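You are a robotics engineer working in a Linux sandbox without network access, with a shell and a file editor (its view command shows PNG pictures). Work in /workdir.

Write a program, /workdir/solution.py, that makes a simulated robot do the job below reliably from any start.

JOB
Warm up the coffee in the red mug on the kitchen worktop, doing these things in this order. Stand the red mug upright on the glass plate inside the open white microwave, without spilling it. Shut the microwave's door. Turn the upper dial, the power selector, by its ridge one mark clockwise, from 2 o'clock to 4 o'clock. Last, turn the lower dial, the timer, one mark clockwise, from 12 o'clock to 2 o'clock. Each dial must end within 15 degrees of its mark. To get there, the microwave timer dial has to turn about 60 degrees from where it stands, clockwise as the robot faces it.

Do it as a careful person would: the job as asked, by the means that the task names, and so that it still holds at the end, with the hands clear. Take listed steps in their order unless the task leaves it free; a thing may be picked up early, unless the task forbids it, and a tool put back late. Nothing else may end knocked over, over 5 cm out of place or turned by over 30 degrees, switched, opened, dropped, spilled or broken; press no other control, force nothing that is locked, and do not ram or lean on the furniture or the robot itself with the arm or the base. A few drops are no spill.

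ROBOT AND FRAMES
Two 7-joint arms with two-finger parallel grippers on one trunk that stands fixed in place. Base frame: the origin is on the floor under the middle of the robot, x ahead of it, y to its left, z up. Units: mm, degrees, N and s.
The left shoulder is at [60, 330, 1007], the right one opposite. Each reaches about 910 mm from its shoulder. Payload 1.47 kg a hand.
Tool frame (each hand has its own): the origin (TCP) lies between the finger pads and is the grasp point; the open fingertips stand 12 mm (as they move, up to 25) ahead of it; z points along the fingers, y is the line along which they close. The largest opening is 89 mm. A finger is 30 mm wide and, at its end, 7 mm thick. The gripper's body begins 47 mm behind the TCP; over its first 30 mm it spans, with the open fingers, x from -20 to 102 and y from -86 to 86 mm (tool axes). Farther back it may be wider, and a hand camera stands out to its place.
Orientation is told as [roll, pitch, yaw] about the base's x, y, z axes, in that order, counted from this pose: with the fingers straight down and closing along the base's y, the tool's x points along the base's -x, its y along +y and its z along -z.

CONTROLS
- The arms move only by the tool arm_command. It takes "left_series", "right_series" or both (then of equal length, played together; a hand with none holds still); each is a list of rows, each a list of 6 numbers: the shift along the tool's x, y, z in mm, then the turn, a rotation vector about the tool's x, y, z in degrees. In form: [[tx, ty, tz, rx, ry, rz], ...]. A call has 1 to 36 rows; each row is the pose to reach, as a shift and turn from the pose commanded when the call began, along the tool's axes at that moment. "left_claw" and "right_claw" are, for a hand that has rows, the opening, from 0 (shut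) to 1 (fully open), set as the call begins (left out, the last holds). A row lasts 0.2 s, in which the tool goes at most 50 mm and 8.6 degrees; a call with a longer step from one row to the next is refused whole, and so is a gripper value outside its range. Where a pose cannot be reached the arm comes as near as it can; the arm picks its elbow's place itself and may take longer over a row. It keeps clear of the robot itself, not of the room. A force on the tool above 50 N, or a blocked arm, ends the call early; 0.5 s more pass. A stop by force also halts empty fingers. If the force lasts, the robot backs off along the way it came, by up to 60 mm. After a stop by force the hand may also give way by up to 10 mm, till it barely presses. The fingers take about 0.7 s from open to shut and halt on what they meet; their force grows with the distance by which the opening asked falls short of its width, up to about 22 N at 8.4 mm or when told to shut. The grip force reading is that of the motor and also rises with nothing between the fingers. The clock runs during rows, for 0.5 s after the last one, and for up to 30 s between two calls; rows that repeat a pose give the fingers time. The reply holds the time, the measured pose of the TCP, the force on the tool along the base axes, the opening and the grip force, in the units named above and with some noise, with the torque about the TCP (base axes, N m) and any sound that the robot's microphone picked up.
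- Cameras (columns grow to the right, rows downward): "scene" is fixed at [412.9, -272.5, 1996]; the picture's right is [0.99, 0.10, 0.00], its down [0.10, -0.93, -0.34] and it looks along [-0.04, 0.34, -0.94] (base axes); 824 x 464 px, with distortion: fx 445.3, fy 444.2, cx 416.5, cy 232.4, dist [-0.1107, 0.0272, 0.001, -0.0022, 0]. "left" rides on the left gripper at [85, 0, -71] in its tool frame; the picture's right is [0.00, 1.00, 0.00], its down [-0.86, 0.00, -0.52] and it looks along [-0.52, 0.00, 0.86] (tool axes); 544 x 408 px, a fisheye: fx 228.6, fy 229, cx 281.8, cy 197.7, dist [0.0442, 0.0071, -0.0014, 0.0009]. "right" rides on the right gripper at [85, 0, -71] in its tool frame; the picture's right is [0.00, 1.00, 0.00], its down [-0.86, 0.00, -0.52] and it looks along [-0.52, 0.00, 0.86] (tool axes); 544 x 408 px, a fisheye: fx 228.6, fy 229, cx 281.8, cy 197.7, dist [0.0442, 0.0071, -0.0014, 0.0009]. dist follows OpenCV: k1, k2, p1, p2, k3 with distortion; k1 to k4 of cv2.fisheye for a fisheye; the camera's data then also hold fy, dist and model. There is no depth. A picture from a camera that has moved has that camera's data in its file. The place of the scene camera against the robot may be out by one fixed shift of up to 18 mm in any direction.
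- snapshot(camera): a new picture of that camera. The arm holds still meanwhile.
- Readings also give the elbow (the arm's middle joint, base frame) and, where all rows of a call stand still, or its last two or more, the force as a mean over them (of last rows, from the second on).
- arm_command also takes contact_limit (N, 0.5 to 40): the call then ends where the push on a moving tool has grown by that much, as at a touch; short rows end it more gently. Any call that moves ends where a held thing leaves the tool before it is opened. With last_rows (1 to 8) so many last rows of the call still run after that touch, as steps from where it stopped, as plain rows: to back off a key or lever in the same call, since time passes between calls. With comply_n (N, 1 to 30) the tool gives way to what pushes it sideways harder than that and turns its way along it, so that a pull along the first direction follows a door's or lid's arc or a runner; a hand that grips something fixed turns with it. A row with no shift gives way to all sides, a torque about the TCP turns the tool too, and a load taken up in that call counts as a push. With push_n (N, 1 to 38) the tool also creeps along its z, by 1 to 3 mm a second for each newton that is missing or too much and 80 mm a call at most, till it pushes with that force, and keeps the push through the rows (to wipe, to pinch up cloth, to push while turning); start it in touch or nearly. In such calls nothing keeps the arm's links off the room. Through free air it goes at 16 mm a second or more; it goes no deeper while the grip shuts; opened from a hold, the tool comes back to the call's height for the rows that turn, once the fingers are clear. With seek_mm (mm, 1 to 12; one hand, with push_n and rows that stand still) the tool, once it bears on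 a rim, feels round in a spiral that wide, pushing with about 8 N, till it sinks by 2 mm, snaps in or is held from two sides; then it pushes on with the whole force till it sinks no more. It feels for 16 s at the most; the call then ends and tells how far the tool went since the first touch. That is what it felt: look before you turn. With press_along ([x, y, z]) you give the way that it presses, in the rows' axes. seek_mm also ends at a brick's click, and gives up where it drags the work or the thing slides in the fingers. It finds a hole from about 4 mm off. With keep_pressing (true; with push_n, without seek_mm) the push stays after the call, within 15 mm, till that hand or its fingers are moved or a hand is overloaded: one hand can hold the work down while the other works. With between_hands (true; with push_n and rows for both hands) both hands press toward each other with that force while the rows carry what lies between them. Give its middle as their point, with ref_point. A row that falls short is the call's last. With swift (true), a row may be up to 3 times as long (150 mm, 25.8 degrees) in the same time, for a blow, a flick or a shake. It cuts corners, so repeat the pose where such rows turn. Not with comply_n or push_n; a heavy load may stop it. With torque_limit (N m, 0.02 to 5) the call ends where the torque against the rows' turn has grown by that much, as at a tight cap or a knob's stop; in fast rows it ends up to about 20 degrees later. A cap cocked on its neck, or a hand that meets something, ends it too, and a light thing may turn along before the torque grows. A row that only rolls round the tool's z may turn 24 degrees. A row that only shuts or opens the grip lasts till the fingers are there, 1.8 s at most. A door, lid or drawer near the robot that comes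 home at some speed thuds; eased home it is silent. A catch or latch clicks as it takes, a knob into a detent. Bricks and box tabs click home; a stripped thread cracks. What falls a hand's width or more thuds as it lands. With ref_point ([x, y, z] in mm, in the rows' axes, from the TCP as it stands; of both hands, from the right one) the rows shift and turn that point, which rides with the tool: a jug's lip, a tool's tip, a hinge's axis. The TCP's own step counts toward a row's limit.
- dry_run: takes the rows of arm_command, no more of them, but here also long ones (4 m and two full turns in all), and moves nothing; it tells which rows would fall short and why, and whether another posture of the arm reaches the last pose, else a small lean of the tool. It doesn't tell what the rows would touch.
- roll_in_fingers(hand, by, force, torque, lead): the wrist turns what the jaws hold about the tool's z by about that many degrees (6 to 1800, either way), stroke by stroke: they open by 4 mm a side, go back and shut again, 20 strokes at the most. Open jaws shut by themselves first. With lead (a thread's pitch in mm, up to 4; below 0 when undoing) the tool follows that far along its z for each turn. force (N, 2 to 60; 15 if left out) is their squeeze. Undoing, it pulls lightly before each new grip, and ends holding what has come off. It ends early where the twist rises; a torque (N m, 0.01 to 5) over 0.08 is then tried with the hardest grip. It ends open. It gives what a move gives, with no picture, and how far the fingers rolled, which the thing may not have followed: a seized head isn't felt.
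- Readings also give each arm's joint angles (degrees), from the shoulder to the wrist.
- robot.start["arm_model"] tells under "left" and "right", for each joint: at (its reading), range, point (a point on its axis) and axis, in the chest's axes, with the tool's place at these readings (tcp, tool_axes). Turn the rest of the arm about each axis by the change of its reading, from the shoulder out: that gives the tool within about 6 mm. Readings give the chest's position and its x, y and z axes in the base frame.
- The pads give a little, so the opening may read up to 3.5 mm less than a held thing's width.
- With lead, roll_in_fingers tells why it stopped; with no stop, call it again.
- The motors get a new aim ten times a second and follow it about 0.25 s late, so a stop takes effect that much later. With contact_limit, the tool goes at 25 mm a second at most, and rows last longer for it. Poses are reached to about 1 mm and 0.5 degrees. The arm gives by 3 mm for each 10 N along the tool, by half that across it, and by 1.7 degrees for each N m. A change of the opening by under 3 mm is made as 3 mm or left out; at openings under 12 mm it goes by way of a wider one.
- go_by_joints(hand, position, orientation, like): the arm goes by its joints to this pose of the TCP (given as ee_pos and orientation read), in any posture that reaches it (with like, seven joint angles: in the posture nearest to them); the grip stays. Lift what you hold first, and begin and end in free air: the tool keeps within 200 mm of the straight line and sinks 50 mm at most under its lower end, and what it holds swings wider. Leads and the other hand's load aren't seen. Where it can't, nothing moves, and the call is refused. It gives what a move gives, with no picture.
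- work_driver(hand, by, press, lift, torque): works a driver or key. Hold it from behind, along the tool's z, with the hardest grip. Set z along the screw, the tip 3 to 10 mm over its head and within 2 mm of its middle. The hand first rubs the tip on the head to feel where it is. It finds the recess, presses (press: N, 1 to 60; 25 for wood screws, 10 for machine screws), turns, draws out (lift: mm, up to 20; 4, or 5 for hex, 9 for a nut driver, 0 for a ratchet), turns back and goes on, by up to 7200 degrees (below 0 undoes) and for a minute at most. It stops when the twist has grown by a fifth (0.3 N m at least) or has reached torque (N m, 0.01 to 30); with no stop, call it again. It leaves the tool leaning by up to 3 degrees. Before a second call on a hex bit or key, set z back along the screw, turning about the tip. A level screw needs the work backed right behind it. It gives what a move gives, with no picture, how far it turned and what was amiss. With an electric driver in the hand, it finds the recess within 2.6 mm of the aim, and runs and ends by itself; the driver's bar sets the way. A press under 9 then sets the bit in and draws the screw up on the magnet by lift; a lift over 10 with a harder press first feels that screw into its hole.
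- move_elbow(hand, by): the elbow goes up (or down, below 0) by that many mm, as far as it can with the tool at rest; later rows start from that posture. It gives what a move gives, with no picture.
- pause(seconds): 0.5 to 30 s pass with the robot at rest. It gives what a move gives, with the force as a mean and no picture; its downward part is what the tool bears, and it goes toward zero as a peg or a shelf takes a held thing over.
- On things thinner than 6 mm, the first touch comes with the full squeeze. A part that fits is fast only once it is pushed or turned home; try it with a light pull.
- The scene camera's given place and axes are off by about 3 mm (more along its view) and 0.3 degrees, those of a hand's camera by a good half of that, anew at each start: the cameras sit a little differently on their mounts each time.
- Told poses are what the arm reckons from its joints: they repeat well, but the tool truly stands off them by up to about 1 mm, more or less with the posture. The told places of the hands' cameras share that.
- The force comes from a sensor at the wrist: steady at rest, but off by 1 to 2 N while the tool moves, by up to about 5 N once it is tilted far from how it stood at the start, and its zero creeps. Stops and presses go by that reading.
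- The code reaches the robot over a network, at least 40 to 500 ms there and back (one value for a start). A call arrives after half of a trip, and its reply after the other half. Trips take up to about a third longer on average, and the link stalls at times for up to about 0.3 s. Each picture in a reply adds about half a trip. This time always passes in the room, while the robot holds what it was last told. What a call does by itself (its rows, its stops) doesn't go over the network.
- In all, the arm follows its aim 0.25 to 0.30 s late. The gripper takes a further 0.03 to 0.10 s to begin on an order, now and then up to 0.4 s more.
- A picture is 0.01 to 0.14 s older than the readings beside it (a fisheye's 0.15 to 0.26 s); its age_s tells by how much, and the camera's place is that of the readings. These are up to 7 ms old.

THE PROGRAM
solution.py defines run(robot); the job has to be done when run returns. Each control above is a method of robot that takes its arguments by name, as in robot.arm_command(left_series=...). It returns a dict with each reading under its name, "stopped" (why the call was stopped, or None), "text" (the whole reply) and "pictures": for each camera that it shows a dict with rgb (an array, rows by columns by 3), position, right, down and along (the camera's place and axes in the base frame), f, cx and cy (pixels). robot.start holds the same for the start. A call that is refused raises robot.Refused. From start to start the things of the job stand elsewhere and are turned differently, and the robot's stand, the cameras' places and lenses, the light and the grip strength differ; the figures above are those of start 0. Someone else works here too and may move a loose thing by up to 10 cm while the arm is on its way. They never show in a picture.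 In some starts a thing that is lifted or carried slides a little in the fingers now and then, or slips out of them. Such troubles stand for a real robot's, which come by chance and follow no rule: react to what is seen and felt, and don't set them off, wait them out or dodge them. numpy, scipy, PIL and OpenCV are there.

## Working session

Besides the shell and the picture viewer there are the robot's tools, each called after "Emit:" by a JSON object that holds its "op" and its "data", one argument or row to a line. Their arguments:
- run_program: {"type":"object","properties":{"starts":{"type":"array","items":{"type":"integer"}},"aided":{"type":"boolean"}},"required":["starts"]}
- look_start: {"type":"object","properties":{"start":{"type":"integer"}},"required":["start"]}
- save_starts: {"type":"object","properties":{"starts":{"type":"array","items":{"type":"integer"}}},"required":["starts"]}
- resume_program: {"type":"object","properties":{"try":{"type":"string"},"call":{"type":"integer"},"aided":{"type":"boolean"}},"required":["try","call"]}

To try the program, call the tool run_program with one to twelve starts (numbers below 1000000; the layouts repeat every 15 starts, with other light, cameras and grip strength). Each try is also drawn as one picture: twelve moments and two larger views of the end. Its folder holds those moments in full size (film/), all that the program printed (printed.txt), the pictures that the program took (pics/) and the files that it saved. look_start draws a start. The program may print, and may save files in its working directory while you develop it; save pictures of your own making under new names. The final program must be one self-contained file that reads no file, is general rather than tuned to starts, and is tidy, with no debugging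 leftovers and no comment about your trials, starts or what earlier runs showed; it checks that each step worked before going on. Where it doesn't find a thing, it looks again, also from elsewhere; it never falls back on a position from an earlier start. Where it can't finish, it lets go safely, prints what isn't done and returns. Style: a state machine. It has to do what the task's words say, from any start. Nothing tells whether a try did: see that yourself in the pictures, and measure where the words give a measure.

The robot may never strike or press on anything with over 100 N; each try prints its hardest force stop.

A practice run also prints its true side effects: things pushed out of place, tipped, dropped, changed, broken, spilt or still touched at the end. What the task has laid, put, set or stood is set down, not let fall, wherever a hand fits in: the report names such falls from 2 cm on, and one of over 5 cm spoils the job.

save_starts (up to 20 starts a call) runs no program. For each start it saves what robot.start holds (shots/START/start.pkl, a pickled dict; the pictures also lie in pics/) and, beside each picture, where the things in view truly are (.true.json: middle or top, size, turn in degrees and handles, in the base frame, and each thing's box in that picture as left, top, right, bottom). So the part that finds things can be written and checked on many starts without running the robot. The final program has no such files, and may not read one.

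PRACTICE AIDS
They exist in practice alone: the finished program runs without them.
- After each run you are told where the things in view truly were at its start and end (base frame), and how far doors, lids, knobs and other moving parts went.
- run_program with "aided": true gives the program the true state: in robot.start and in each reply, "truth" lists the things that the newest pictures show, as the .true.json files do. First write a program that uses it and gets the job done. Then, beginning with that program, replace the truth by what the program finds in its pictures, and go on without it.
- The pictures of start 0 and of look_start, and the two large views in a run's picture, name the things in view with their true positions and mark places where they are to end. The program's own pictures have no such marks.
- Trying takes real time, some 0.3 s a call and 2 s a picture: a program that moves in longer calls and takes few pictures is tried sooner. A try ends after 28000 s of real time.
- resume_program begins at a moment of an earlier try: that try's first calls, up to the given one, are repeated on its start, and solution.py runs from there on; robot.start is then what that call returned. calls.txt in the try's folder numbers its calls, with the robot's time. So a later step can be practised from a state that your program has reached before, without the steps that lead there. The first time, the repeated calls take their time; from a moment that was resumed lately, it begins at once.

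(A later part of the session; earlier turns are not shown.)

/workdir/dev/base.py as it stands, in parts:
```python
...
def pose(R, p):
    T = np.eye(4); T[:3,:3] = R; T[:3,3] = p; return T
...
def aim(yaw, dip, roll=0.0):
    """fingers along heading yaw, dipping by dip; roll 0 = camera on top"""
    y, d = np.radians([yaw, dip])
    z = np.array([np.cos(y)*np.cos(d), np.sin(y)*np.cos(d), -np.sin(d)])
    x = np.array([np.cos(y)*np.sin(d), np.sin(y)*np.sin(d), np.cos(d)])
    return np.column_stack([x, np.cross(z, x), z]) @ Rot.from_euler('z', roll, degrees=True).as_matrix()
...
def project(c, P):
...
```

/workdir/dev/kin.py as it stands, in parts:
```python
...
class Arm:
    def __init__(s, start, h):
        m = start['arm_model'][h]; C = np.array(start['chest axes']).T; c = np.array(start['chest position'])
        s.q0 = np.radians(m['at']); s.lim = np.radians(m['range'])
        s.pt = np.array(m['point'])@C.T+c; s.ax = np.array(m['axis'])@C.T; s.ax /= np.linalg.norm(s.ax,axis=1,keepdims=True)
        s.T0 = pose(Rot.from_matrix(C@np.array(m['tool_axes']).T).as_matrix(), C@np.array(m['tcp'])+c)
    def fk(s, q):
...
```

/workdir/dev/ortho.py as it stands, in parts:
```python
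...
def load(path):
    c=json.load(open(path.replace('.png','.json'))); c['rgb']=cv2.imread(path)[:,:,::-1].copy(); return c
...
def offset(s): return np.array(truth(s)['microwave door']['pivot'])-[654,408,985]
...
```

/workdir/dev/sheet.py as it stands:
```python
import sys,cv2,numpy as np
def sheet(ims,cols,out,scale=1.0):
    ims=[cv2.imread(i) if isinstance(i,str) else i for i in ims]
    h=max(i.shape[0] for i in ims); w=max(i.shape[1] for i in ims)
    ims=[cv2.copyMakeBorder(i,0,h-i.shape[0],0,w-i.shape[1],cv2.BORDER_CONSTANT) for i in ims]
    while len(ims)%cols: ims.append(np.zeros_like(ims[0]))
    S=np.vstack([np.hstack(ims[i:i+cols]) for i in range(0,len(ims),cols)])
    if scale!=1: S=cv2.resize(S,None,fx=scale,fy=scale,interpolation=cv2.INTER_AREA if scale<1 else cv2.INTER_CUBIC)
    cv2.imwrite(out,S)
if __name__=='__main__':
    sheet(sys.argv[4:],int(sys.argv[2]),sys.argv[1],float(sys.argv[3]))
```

View /tmp/a.png

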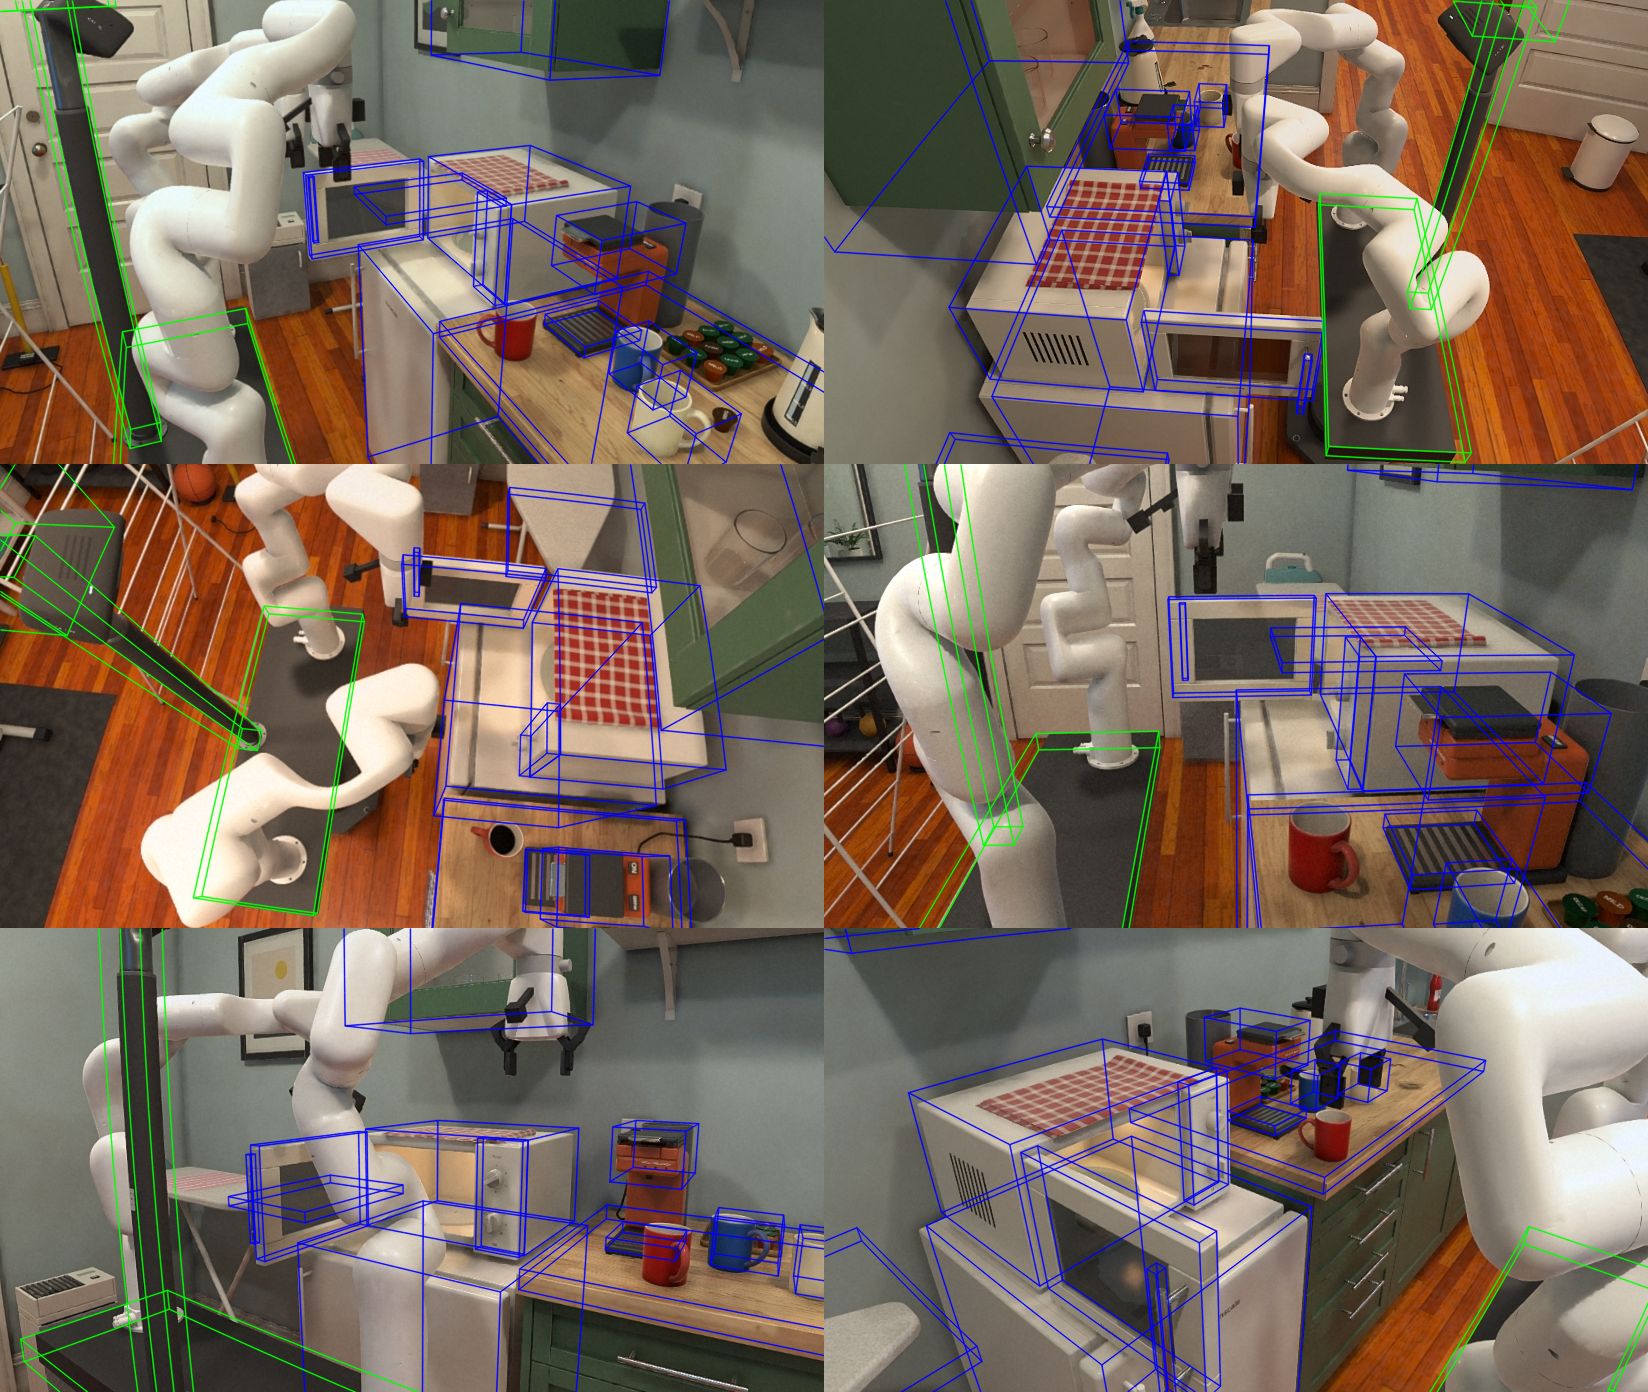

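```bash
cd /workdir/dev && cat > plan.py <<'E'
from base import *
def turn(axis, deg): return Rot.from_euler(axis, deg, degrees=True).as_matrix()
def shifted(T, d): return pose(T[:3,:3], T[:3,3]+d)
def apply(T, P): return np.asarray(P, float) @ T[:3,:3].T + T[:3,3]
def between(poses, mm, deg):
    out = [poses[0]]
    for A, B in zip(poses, poses[1:]):
        d = B[:3,3]-A[:3,3]; rv = Rot.from_matrix(A[:3,:3].T@B[:3,:3]).as_rotvec()
        n = int(max(1, np.ceil(np.linalg.norm(d)/mm), np.ceil(np.degrees(np.linalg.norm(rv))/deg)))
        out += [pose(A[:3,:3]@Rot.from_rotvec(rv*k/n).as_matrix(), A[:3,3]+d*k/n) for k in range(1, n+1)]
    return out
# link, x, y, z, radius
LINKS = np.array([
 (1,0,0,-200,55),(1,0,0,-100,52),(1,0,0,0,55),
 (2,0,85,0,50),(2,0,80,70,50),(2,0,35,115,52),(3,0,0,130,50),
 (3,0,0,195,50),(3,25,0,250,50),(3,52,0,293,52),
 (4,52,-65,293,47),(4,22,-70,350,44),(4,-15,-55,410,44),(4,-25,0,420,46),
 (5,-25,0,485,46),(5,-25,-45,540,34),(5,-25,-55,590,33),(5,-25,-45,635,40),
 (6,-25,0,635,42),(6,-25,35,635,42),(6,-65,15,645,46),(6,-101,0,650,46),(6,-101,0,700,42)],float)
def hand_balls(w):
    b=[(0,0,-150,42),(92,0,-82,18),(60,0,-102,9),(-49,0,-88,6),(-49,0,-112,6),(0,0,-72,26)]
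    tip=25-13*(w/89)**2
    for s in(1,-1):
        b+=[(0,s*20,-120,35),(0,s*27,-72,26),(0,s*(40+.38*w),tip-68,12),(0,s*(w/2+14),tip-45,12)]
        b+=[(x,s*(w/2+4),tip-z,8) for x in(-7,7) for z in (7,24)]
    return np.array(b,float)
class Arm:
    def __init__(s, start, side):
        m = start['arm_model'][side]; chest = pose(np.array(start['chest axes']).T, start['chest position'])
        s.limits = np.radians(m['range']); s.side=side
        s.points = apply(chest, m['point']); ax = np.array(m['axis'])@chest[:3,:3].T
        s.axes = ax/np.linalg.norm(ax,axis=1,keepdims=True)
        s.tool = chest@pose(Rot.from_matrix(np.array(m['tool_axes']).T).as_matrix(), m['tcp'])
        L = s.links(-np.radians([m['at']]))[0]
        s.points = np.array([apply(T,p) for T,p in zip(L,s.points)]); s.axes = np.array([T[:3,:3]@a for T,a in zip(L,s.axes)])
        s.tool = L[7]@s.tool
        s.balls = LINKS[:,1:4]*[1,1 if side=='right' else -1,1]@chest[:3,:3].T+s.points[0]
    def links(s, Q):
        R = Rot.from_rotvec((Q[:,:,None]*s.axes).reshape(-1,3)).as_matrix().reshape(-1,7,3,3)
        J = np.tile(np.eye(4),(len(Q),8,1,1)); J[:,1:,:3,:3]=R; J[:,1:,:3,3]=s.points-np.einsum('nkij,kj->nki',R,s.points)
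        for k in range(2,8): J[:,k]=J[:,k-1]@J[:,k]
        return J
    def solve(s, Q, goal, steps):
        for _ in range(steps):
            L=s.links(Q); T=L[:,7]@s.tool
            e=np.hstack([(goal[:3,3]-T[:,:3,3])/1000, Rot.from_matrix(goal[:3,:3]@T[:,:3,:3].transpose(0,2,1),).as_rotvec()])
            A=np.einsum('nkij,kj->nki',L[:,:7,:3,:3],s.axes); P=np.einsum('nkij,kj->nki',L[:,:7,:3,:3],s.points)+L[:,:7,:3,3]
            J=np.concatenate([np.cross(A,T[:,None,:3,3]-P)/1000,A],2)
            d=(J@np.linalg.solve(J.transpose(0,2,1)@J+1e-4*np.eye(6),e[...,None]))[...,0]
            Q=np.clip(Q+d/np.maximum(1,np.abs(d).max(1,keepdims=True)/.4),*s.limits.T)
        return Q, np.abs(e).max(1)<1e-3
    def postures(s, goal, near, n=100):
        rng=np.random.default_rng(0)
        Q=np.vstack([near, rng.uniform(*(.8*s.limits.T),(n,7))])
        Q,ok=s.solve(Q,goal,30); return Q[ok]
    def follow(s, Q, poses):
        track=[Q]
        for T in between(poses,15,4)[1:]:
            if not len(Q): break
            N,ok=s.solve(Q,T,4)
            ok&=(np.abs(N-Q).max(1)<np.radians(11))&(np.minimum(N-s.limits[:,0],s.limits[:,1]-N).min(1)>np.radians(4))
            track=[t[ok] for t in track+[N]]; Q=track[-1]
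        return np.stack(track,1)
    def shape(s,Q,hand):
        L=s.links(Q); idx=np.r_[LINKS[:,0].astype(int),[7]*len(hand)]
        P=np.vstack([s.balls,apply(s.tool,hand[:,:3])])
        return np.einsum('nkij,kj->nki',L[:,idx,:3,:3],P)+L[:,idx,:3,3], np.r_[LINKS[:,4],hand[:,3]], idx
O=np.array([654,227,0])
def rb(*b): return np.array(b,float)-np.repeat(O,2)
ROOM=np.array([rb(682,1020,383,410,858,1120),rb(682,1020,-48,75,858,1120),rb(682,1020,-48,410,1092,1135),rb(682,1020,-48,410,858,890),rb(980,1020,-48,410,858,1120),
  rb(745,920,140,315,890,902),rb(654,682,-48,61,862,1120),rb(622,654,-16,28,925,1066),
  rb(468,1020,-92,450,0,857),rb(425,468,300,400,400,830),rb(465,1065,-1500,-130,0,910),rb(430,465,-1500,-150,0,850),rb(665,810,-368,-232,910,935),rb(675,1000,-368,-232,1045,1160),rb(790,1000,-368,-232,910,1160),
  rb(720,1065,-70,530,1390,2100),rb(672,758,-545,-428,910,1005),rb(592,700,-690,-568,910,1005),rb(770,1000,-900,-380,910,1160),rb(600,1060,540,1200,0,930)])
DOOR=np.array([(0,28,-346,0,866,1118),(-46,0,-326,-308,885,1097)],float)
ROBOT=np.array([(-170,160,-450,450,0,740),(-150,-90,-30,30,740,1700),(-160,10,-80,80,1470,1700)],float)
def box_gap(P,r,T,B):
    p=apply(np.linalg.inv(T),P).astype(np.float32)[...,None,:]; B=B.astype(np.float32)
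    d=np.maximum(np.maximum(B[:,0::2]-p,p-B[:,1::2]),0)
    return np.sqrt(np.einsum('...i,...i',d,d).min(-1))-r
def gaps(arm,Q,hand,scenery,other):
    """least gap of the arm and of the hand"""
    P,r,idx=arm.shape(Q,hand)
    g=np.min([box_gap(P,r,T,B) for T,B in scenery],0)
    far=idx>=2
    g[:,far]=np.minimum(g[:,far],box_gap(P[:,far],r[far],np.eye(4),ROBOT)-10)
    if other is not None:
        g=np.minimum(g,(np.linalg.norm(P[:,:,None]-other[0],axis=-1)-other[1]).min(-1)-r-20)
    i,j=np.nonzero((idx[:,None]-idx[None,:]>=3)&(np.arange(len(idx))[:,None]-np.arange(len(idx))[None,:]>8))
    own=(np.linalg.norm(P[:,i]-P[:,j],axis=-1)-r[i]-r[j]).min(1)
    return np.minimum(g[:,idx<7].min(1),own), g[:,idx==7].min(1)
def door_frame(oven,deg): return oven@pose(turn('z',-deg),(0,181,0))
def best(arm,poses,hand,scenery,near,other=None):
    Q=arm.postures(poses[0],near)
    if not len(Q): return None
    tr=arm.follow(Q,poses)
    if not len(tr): return None
    a,h=[g.reshape(len(tr),-1).min(1) for g in gaps(arm,tr.reshape(-1,7),hand,scenery,other)]
    return tr,a,h
E
python3 - <<'E'
from plan import *
from ortho import *
ims=[]
for s,crop in((4,(50,0,400,464)),(10,(380,0,730,464)),(0,(130,0,480,464))):
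    st=pickle.load(open(f'/workdir/shots/{s}/start.pkl','rb')); c=st['pictures']['scene']; sc=1.3
    im=cv2.resize(c['rgb'][:,:,::-1],None,fx=sc,fy=sc,interpolation=cv2.INTER_CUBIC)
    for h in('left','right'):
        A=Arm(st,h); P,r,idx=A.shape(np.radians([st[h+'_joint angles']]),hand_balls(89))
        print(gaps(A,np.radians([st[h+'_joint angles']]),hand_balls(89),[(pose(np.eye(3),O+offset(s)),ROOM)],None))
        for p,rr in zip(P[0],r): cv2.circle(im,tuple(np.round((project(c,p)+.5)*sc).astype(int)),int(sc*c['f']*rr/((p-c['position'])@c['along'])),(0,200,0) if h=='left' else (255,0,0),1,cv2.LINE_AA)
    ims.append(im[int(crop[1]*sc):int(crop[3]*sc),int(crop[0]*sc):int(crop[2]*sc)])
sheet(ims,3,'/tmp/a.png')
E
```

```text
(array([-47.        , -47.        , -47.        ,  -2.35993576,
        -2.35993576,  -2.35993576,  37.07116699,  37.07116699,
        37.07116699,  37.07116699, 251.6569519 , 251.6569519 ,
       251.6569519 , 251.6569519 , 246.02230835, 246.02230835,
       246.02230835, 246.02230835, 221.36486816, 221.36486816,
       221.36486816, 221.36486816, 221.36486816, 306.59466553,
       306.59466553, 306.59466553, 306.59466553, 306.59466553,
       306.59466553, 306.59466553, 306.59466553, 306.59466553,
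       306.59466553, 306.59466553, 306.59466553, 306.59466553,
       306.59466553, 306.59466553, 306.59466553, 306.59466553,
       306.59466553, 306.59466553, 306.59466553, 306.59466553,
       306.59466553]), array([1689.28369141, 1689.28369141, 1689.28369141, 1542.86401367,
       1542.86401367, 1542.86401367, 1506.73181152, 1506.73181152,
       1506.73181152, 1506.73181152, 1339.17102051, 1339.17102051,
       1339.17102051, 1339.17102051, 1354.81811523, 1354.81811523,
       1354.81811523, 1354.81811523,  235.9937439 ,  235.9937439 ,
        235.9937439 ,  235.9937439 ,  235.9937439 ,  283.51898193,
        283.51898193,  283.51898193,  283.51898193,  283.51898193,
        283.51898193,  283.51898193,  283.51898193,  283.51898193,
        283.51898193,  283.51898193,  283.51898193,  283.51898193,
        283.51898193,  283.51898193,  283.51898193,  283.51898193,
        283.51898193,  283.51898193,  283.51898193,  283.51898193,
        283.51898193]))
(array([-47.        , -47.        , -47.        , -46.        ,
       -46.        , -46.        , -46.        , -46.        ,
       -46.        , -46.        , 152.00160217, 152.00160217,
       152.00160217, 152.00160217, 152.16308594, 152.16308594,
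       152.16308594, 152.16308594, 170.83169556, 170.83169556,
       170.83169556, 170.83169556, 170.83169556, 327.67791748,
       327.67791748, 327.67791748, 327.67791748, 327.67791748,
       327.67791748, 327.67791748, 327.67791748, 327.67791748,
       327.67791748, 327.67791748, 327.67791748, 327.67791748,
       327.67791748, 327.67791748, 327.67791748, 327.67791748,
       327.67791748, 327.67791748, 327.67791748, 327.67791748,
       327.67791748]), array([1688.16723633, 1688.16723633, 1688.16723633, 1684.99304199,
       1684.99304199, 1684.99304199, 1690.2064209 , 1690.2064209 ,
       1690.2064209 , 1690.2064209 , 1251.51782227, 1251.51782227,
       1251.51782227, 1251.51782227, 1249.14038086, 1249.14038086,
       1249.14038086, 1249.14038086,  311.50411987,  311.50411987,
        311.50411987,  311.50411987,  311.50411987,  205.77622986,
        205.77622986,  205.77622986,  205.77622986,  205.77622986,
        205.77622986,  205.77622986,  205.77622986,  205.77622986,
        205.77622986,  205.77622986,  205.77622986,  205.77622986,
        205.77622986,  205.77622986,  205.77622986,  205.77622986,
        205.77622986,  205.77622986,  205.77622986,  205.77622986,
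        205.77622986]))
(array([-25.25723267, -25.25723267, -25.25723267,  -1.05014038,
        -1.05014038,  -1.05014038,  15.74206543,  15.74206543,
        15.74206543,  15.74206543, 259.81723022, 259.81723022,
       259.81723022, 259.81723022, 252.59268188, 252.59268188,
       252.59268188, 252.59268188, 233.60736084, 233.60736084,
       233.60736084, 233.60736084, 233.60736084, 177.90435791,
       177.90435791, 177.90435791, 177.90435791, 177.90435791,
       177.90435791, 177.90435791, 177.90435791, 177.90435791,
       177.90435791, 177.90435791, 177.90435791, 177.90435791,
       177.90435791, 177.90435791, 177.90435791, 177.90435791,
       177.90435791, 177.90435791, 177.90435791, 177.90435791,
       177.90435791]), array([1691.98974609, 1691.98974609, 1691.98974609, 1582.0201416 ,
       1582.0201416 , 1582.0201416 , 1526.99291992, 1526.99291992,
       1526.99291992, 1526.99291992, 1167.93493652, 1167.93493652,
       1167.93493652, 1167.93493652, 1192.34643555, 1192.34643555,
       1192.34643555, 1192.34643555,  264.5682373 ,  264.5682373 ,
        264.5682373 ,  264.5682373 ,  264.5682373 ,  225.11534119,
        225.11534119,  225.11534119,  225.11534119,  225.11534119,
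        225.11534119,  225.11534119,  225.11534119,  225.11534119,
        225.11534119,  225.11534119,  225.11534119,  225.11534119,
        225.11534119,  225.11534119,  225.11534119,  225.11534119,
        225.11534119,  225.11534119,  225.11534119,  225.11534119,
        225.11534119]))
(array([115.16204834, 115.16204834, 115.16204834, 102.81265259,
       102.81265259, 102.81265259, 105.93252563, 105.93252563,
       105.93252563, 105.93252563, 181.18315125, 181.18315125,
       181.18315125, 181.18315125, 181.07839966, 181.07839966,
       181.07839966, 181.07839966, 190.25852966, 190.25852966,
       190.25852966, 190.25852966, 190.25852966, 175.0962677 ,
       175.0962677 , 175.0962677 , 175.0962677 , 175.0962677 ,
       175.0962677 , 175.0962677 , 175.0962677 , 175.0962677 ,
       175.0962677 , 175.0962677 , 175.0962677 , 175.0962677 ,
       175.0962677 , 175.0962677 , 175.0962677 , 175.0962677 ,
       175.0962677 , 175.0962677 , 175.0962677 , 175.0962677 ,
       175.0962677 ]), array([1688.20336914, 1688.20336914, 1688.20336914, 1685.79833984,
       1685.79833984, 1685.79833984, 1686.43859863, 1686.43859863,
       1686.43859863, 1686.43859863, 1121.90820312, 1121.90820312,
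       1121.90820312, 1121.90820312, 1121.68591309, 1121.68591309,
       1121.68591309, 1121.68591309,  384.22994995,  384.22994995,
        384.22994995,  384.22994995,  384.22994995,  169.35775757,
        169.35775757,  169.35775757,  169.35775757,  169.35775757,
        169.35775757,  169.35775757,  169.35775757,  169.35775757,
        169.35775757,  169.35775757,  169.35775757,  169.35775757,
        169.35775757,  169.35775757,  169.35775757,  169.35775757,
        169.35775757,  169.35775757,  169.35775757,  169.35775757,
        169.35775757]))
(array([-47.        , -47.        , -47.        , 110.9331665 ,
       110.9331665 , 110.9331665 ,  56.32527161,  56.32527161,
        56.32527161,  56.32527161, 247.18032837, 247.18032837,
       247.18032837, 247.18032837, 238.43753052, 238.43753052,
       238.43753052, 238.43753052, 228.16958618, 228.16958618,
       228.16958618, 228.16958618, 228.16958618, 218.58587646,
       218.58587646, 218.58587646, 218.58587646, 218.58587646,
       218.58587646, 218.58587646, 218.58587646, 218.58587646,
       218.58587646, 218.58587646, 218.58587646, 218.58587646,
       218.58587646, 218.58587646, 218.58587646, 218.58587646,
       218.58587646, 218.58587646, 218.58587646, 218.58587646,
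       218.58587646]), array([1691.1907959 , 1691.1907959 , 1691.1907959 , 1611.06262207,
       1611.06262207, 1611.06262207, 1565.51318359, 1565.51318359,
       1565.51318359, 1565.51318359, 1235.6472168 , 1235.6472168 ,
       1235.6472168 , 1235.6472168 , 1255.69396973, 1255.69396973,
       1255.69396973, 1255.69396973,  256.13946533,  256.13946533,
        256.13946533,  256.13946533,  256.13946533,  278.32522583,
        278.32522583,  278.32522583,  278.32522583,  278.32522583,
        278.32522583,  278.32522583,  278.32522583,  278.32522583,
        278.32522583,  278.32522583,  278.32522583,  278.32522583,
        278.32522583,  278.32522583,  278.32522583,  278.32522583,
        278.32522583,  278.32522583,  278.32522583,  278.32522583,
        278.32522583]))
(array([ 19.87924194,  19.87924194,  19.87924194, 106.74765015,
       106.74765015, 106.74765015, 101.12467957, 101.12467957,
       101.12467957, 101.12467957, 180.12129211, 180.12129211,
       180.12129211, 180.12129211, 179.6320343 , 179.6320343 ,
       179.6320343 , 179.6320343 , 245.18844604, 245.18844604,
       245.18844604, 245.18844604, 245.18844604, 183.49101257,
       183.49101257, 183.49101257, 183.49101257, 183.49101257,
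       183.49101257, 183.49101257, 183.49101257, 183.49101257,
       183.49101257, 183.49101257, 183.49101257, 183.49101257,
       183.49101257, 183.49101257, 183.49101257, 183.49101257,
       183.49101257, 183.49101257, 183.49101257, 183.49101257,
       183.49101257]), array([1687.73950195, 1687.73950195, 1687.73950195, 1685.29089355,
       1685.29089355, 1685.29089355, 1687.6619873 , 1687.6619873 ,
       1687.6619873 , 1687.6619873 , 1089.03637695, 1089.03637695,
       1089.03637695, 1089.03637695, 1088.16381836, 1088.16381836,
       1088.16381836, 1088.16381836,  396.64709473,  396.64709473,
        396.64709473,  396.64709473,  396.64709473,  244.95655823,
        244.95655823,  244.95655823,  244.95655823,  244.95655823,
        244.95655823,  244.95655823,  244.95655823,  244.95655823,
        244.95655823,  244.95655823,  244.95655823,  244.95655823,
        244.95655823,  244.95655823,  244.95655823,  244.95655823,
        244.95655823,  244.95655823,  244.95655823,  244.95655823,
        244.95655823]))
```

View /tmp/a.png

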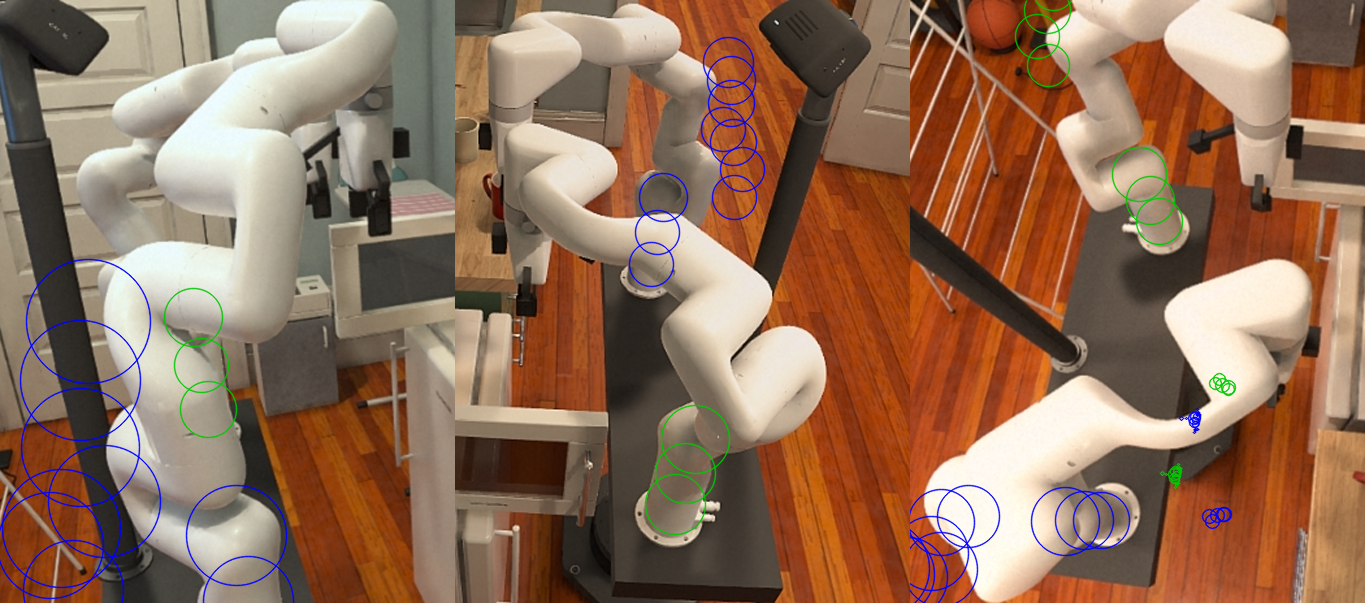

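```bash
cd /workdir/dev && python3 - <<'E'
s=open('plan.py').read()
s=s.replace("return np.einsum('nkij,kj->nki',L[:,idx,:3,:3],P)+L[:,idx,:3,3],","L=L[:,idx]\n        return np.einsum('nkij,kj->nki',L[...,:3,:3],P)+L[...,:3,3],")
open('plan.py','w').write(s)
E
python3 - <<'E'
from plan import *
from ortho import *
ims=[]
for s,crop in((4,(50,0,400,464)),(10,(380,0,730,464)),(0,(130,0,480,464))):
    st=pickle.load(open(f'/workdir/shots/{s}/start.pkl','rb')); c=st['pictures']['scene']; sc=1.3
    im=cv2.resize(c['rgb'][:,:,::-1],None,fx=sc,fy=sc,interpolation=cv2.INTER_CUBIC)
    for h in('left','right'):
        A=Arm(st,h); P,r,idx=A.shape(np.radians([st[h+'_joint angles']]),hand_balls(89))
        print(np.round(gaps(A,np.radians([st[h+'_joint angles']]),hand_balls(89),[(pose(np.eye(3),O+offset(s)),ROOM)],None)).ravel()[:2])
        for p,rr in zip(P[0],r): cv2.circle(im,tuple(np.round((project(c,p)+.5)*sc).astype(int)),int(sc*c['f']*rr/((p-c['position'])@c['along'])),(0,200,0) if h=='left' else (255,0,0),1,cv2.LINE_AA)
    ims.append(im[int(crop[1]*sc):int(crop[3]*sc),int(crop[0]*sc):int(crop[2]*sc)])
sheet(ims,3,'/tmp/a.png')
E
```

```text
[158. 284.]
[152. 206.]
[188. 225.]
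[181. 169.]
[168. 278.]
[180. 245.]
```

View /tmp/a.png

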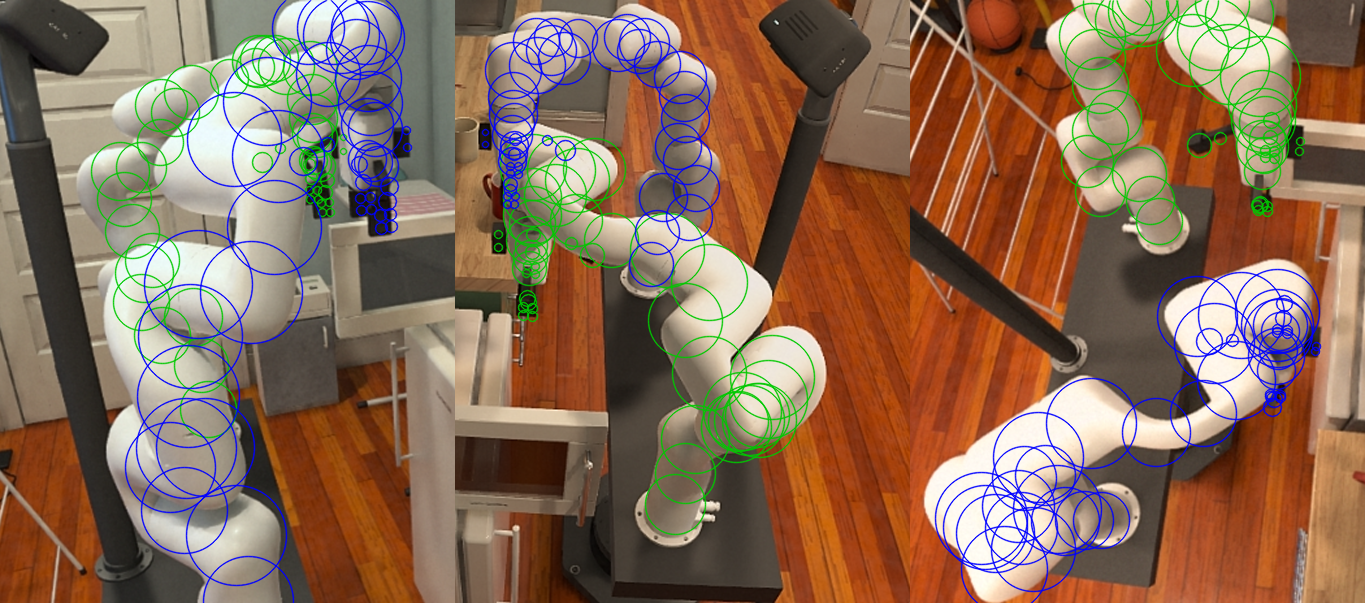

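```bash
cd /workdir/dev && sed -i 's/(3,52,0,293,52),/(3,52,0,293,52),(3,52,35,293,47),/; s/(4,-25,0,420,46),/(4,-25,15,420,48),/' plan.py && cat > study.py <<'E'
from plan import *
import time
st=pickle.load(open('../shots/0/start.pkl','rb')); arms={h:Arm(st,h) for h in('left','right')}
near={h:np.radians(st[h+'_joint angles']) for h in arms}
stands=[(-100,-250),(50,-250),(100,-250),(-100,0),(-100,50),(0,0),(50,50),(100,0),(100,50),(0,-120)]
def score(h,poses,w,scenery,minhand=-2):
    b=best(arms[h],poses,hand_balls(w),scenery,near[h])
    if b is None: return '  - '
    tr,a,hd=b
    if hd.max()<minhand: return '%3dh'%hd.max()
    return '%3d '%min(99,a.max())
if __name__=='__main__':
  t=time.time()
  for name,spot in (('fridge0',(-70,0,857)),('fridge-70',(-70,-70,857)),('corner',(-120,-420,910))):
    print(name,'left: headings | right: headings')
    HL=(-30,-15,0,15) if name!='corner' else (-70,-50,-30,-10); HR=(-15,0,15,30) if name!='corner' else (-10,10,30,50)
    for d in stands:
        oven=pose(np.eye(3),O+[*d,0]); sc=[(oven,ROOM),(door_frame(oven,90),DOOR)]; line=''
        for h,HH in(('left',HL),('right',HR)):
            for hd in HH:
                fin=np.clip(hd,-22,22); R=aim(hd,12); Rf=aim(fin,12); u=R[:,2]*[1,1,0]; uf=Rf[:,2]*[1,1,0]; H=46
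                G=np.array(spot)+[0,0,H]; F=np.array([160,0,902+H]); up=np.array([0,0,10]); z=max(G[2],F[2])+10
                ent=F-uf*230; ent[2]=z
                ps=[pose(R,G-u*80+[0,0,20]),pose(R,G),pose(R,[G[0],G[1],z])]
                if name=='corner': ps+=[pose(R,[-120,-200,z])]
                ps+=[pose(Rf,ent),pose(Rf,F-uf*120+up),pose(Rf,F+up),pose(Rf,F)]
                line+=score(h,[oven@p for p in ps],89,sc)
            line+='|'
        # top grasp at the spot
        for h in('left','right'):
            for hd in(-35,0,35):
                R=aim(hd,90,180); G=np.array(spot)+[0,0,72]
                line+=score(h,[oven@pose(R,G+[0,0,75]),oven@pose(R,G)],89,sc)
            line+='|'
        print('%12s'%(d,),line)
  print(time.time()-t)
E
python3 study.py
```

```text
fridge0 left: headings | right: headings
(-100, -250) -28h -2h 28  22 | -2h 53  28  26 | 55  55  55 | 55  55  55 |
  (50, -250) -28h -2h  6   - | -2h 62  27  49 | 36  36  36 | 55  55  55 |
 (100, -250)   -   -   -   - |  -   -   -   - |  -   -   - |  -   -   - |
   (-100, 0) -28h  -  11  45 |  -  59  17  15 | 55  55  55 |  -   -   - |
  (-100, 50) -28h  -   -  33 |  -   -   -  -9 | 55  55  55 |  -   -   - |
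      (0, 0) -28h -2h 31  46 |  -   -   -   - | 55  55  55 |  -   -   - |
    (50, 50) -28h -2h 33  58 |  -   -   -   - | 55  55  55 |  -   -   - |
    (100, 0) -28h -2h 32  59 |  -   -   -   - | 55  55  55 |  -   -   - |
   (100, 50) -28h -2h 31  59 |  -   -   -   - | 55  55  55 |  -   -   - |
   (0, -120) -28h -2h 41  49 |  -  61  23  20 | 55  55  55 |  -   -   - |
fridge-70 left: headings | right: headings
(-100, -250) -28h -2h 25  23 | -2h 52  35   - | 55  55  55 | 55  55  55 |
  (50, -250) -28h -2h  7   - | -2h 61  32  49 |  -   -   - | 55  55  55 |
 (100, -250)   -   -   -   - |  -   -   -   - |  -   -   - | 55  55  55 |
   (-100, 0) -28h -2h 52  46 |  -  59  18  11 | 55  55  55 | 55  55  55 |
  (-100, 50) -28h  -  18  44 |  -   -   -  -8 | 55  55  55 |  -   -   - |
      (0, 0) -28h -2h 42  44 |  -   -   -   - | 55  55  55 |  -   -   - |
    (50, 50) -28h -2h 32  46 |  -   -   -   - | 55  55  55 |  -   -   - |
    (100, 0) -28h -2h 34  59 |  -   -   -   - | 55  55  55 |  -   -   - |
   (100, 50) -28h -2h 32  59 |  -   -   -   - | 55  55  55 |  -   -   - |
   (0, -120) -28h -2h 39  49 |  -  61  25  24 | 55  55  55 | 55  55  55 |
corner left: headings | right: headings
(-100, -250) -28h-28h-28h  - |  -   -  16  39 |  -   -   - | 99  99  99 |
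  (50, -250)   -   -   -   - | 28  21  49  49 |  -   -   - | 99  99  99 |
 (100, -250)   -   -   -   - |  -   -   -   - |  -   -   - | 99  99  99 |
   (-100, 0) -28h-28h-28h-17 |  -   -   -   - | 99  99  99 | 99  99  99 |
  (-100, 50) -28h-28h-28h-18 |  -   -   -   - | 99  99  99 | 99  99  99 |
      (0, 0) -28h-28h-28h-19 |  -   -   -   - |  -   -   - | 99  99  99 |
    (50, 50) -28h-28h-28h  6 |  -   -   -   - |  -   -   - | 99  99  99 |
    (100, 0) -28h-28h-28h-40 |  -   -   -   - |  -   -   - | 99  99  99 |
   (100, 50) -28h-28h-28h 28 |  -   -   -   - |  -   -   - | 99  99  99 |
   (0, -120) -28h-28h-28h-18 | 28  18  25  16 |  -   -   - | 99  99  99 |
30.572656631469727
```

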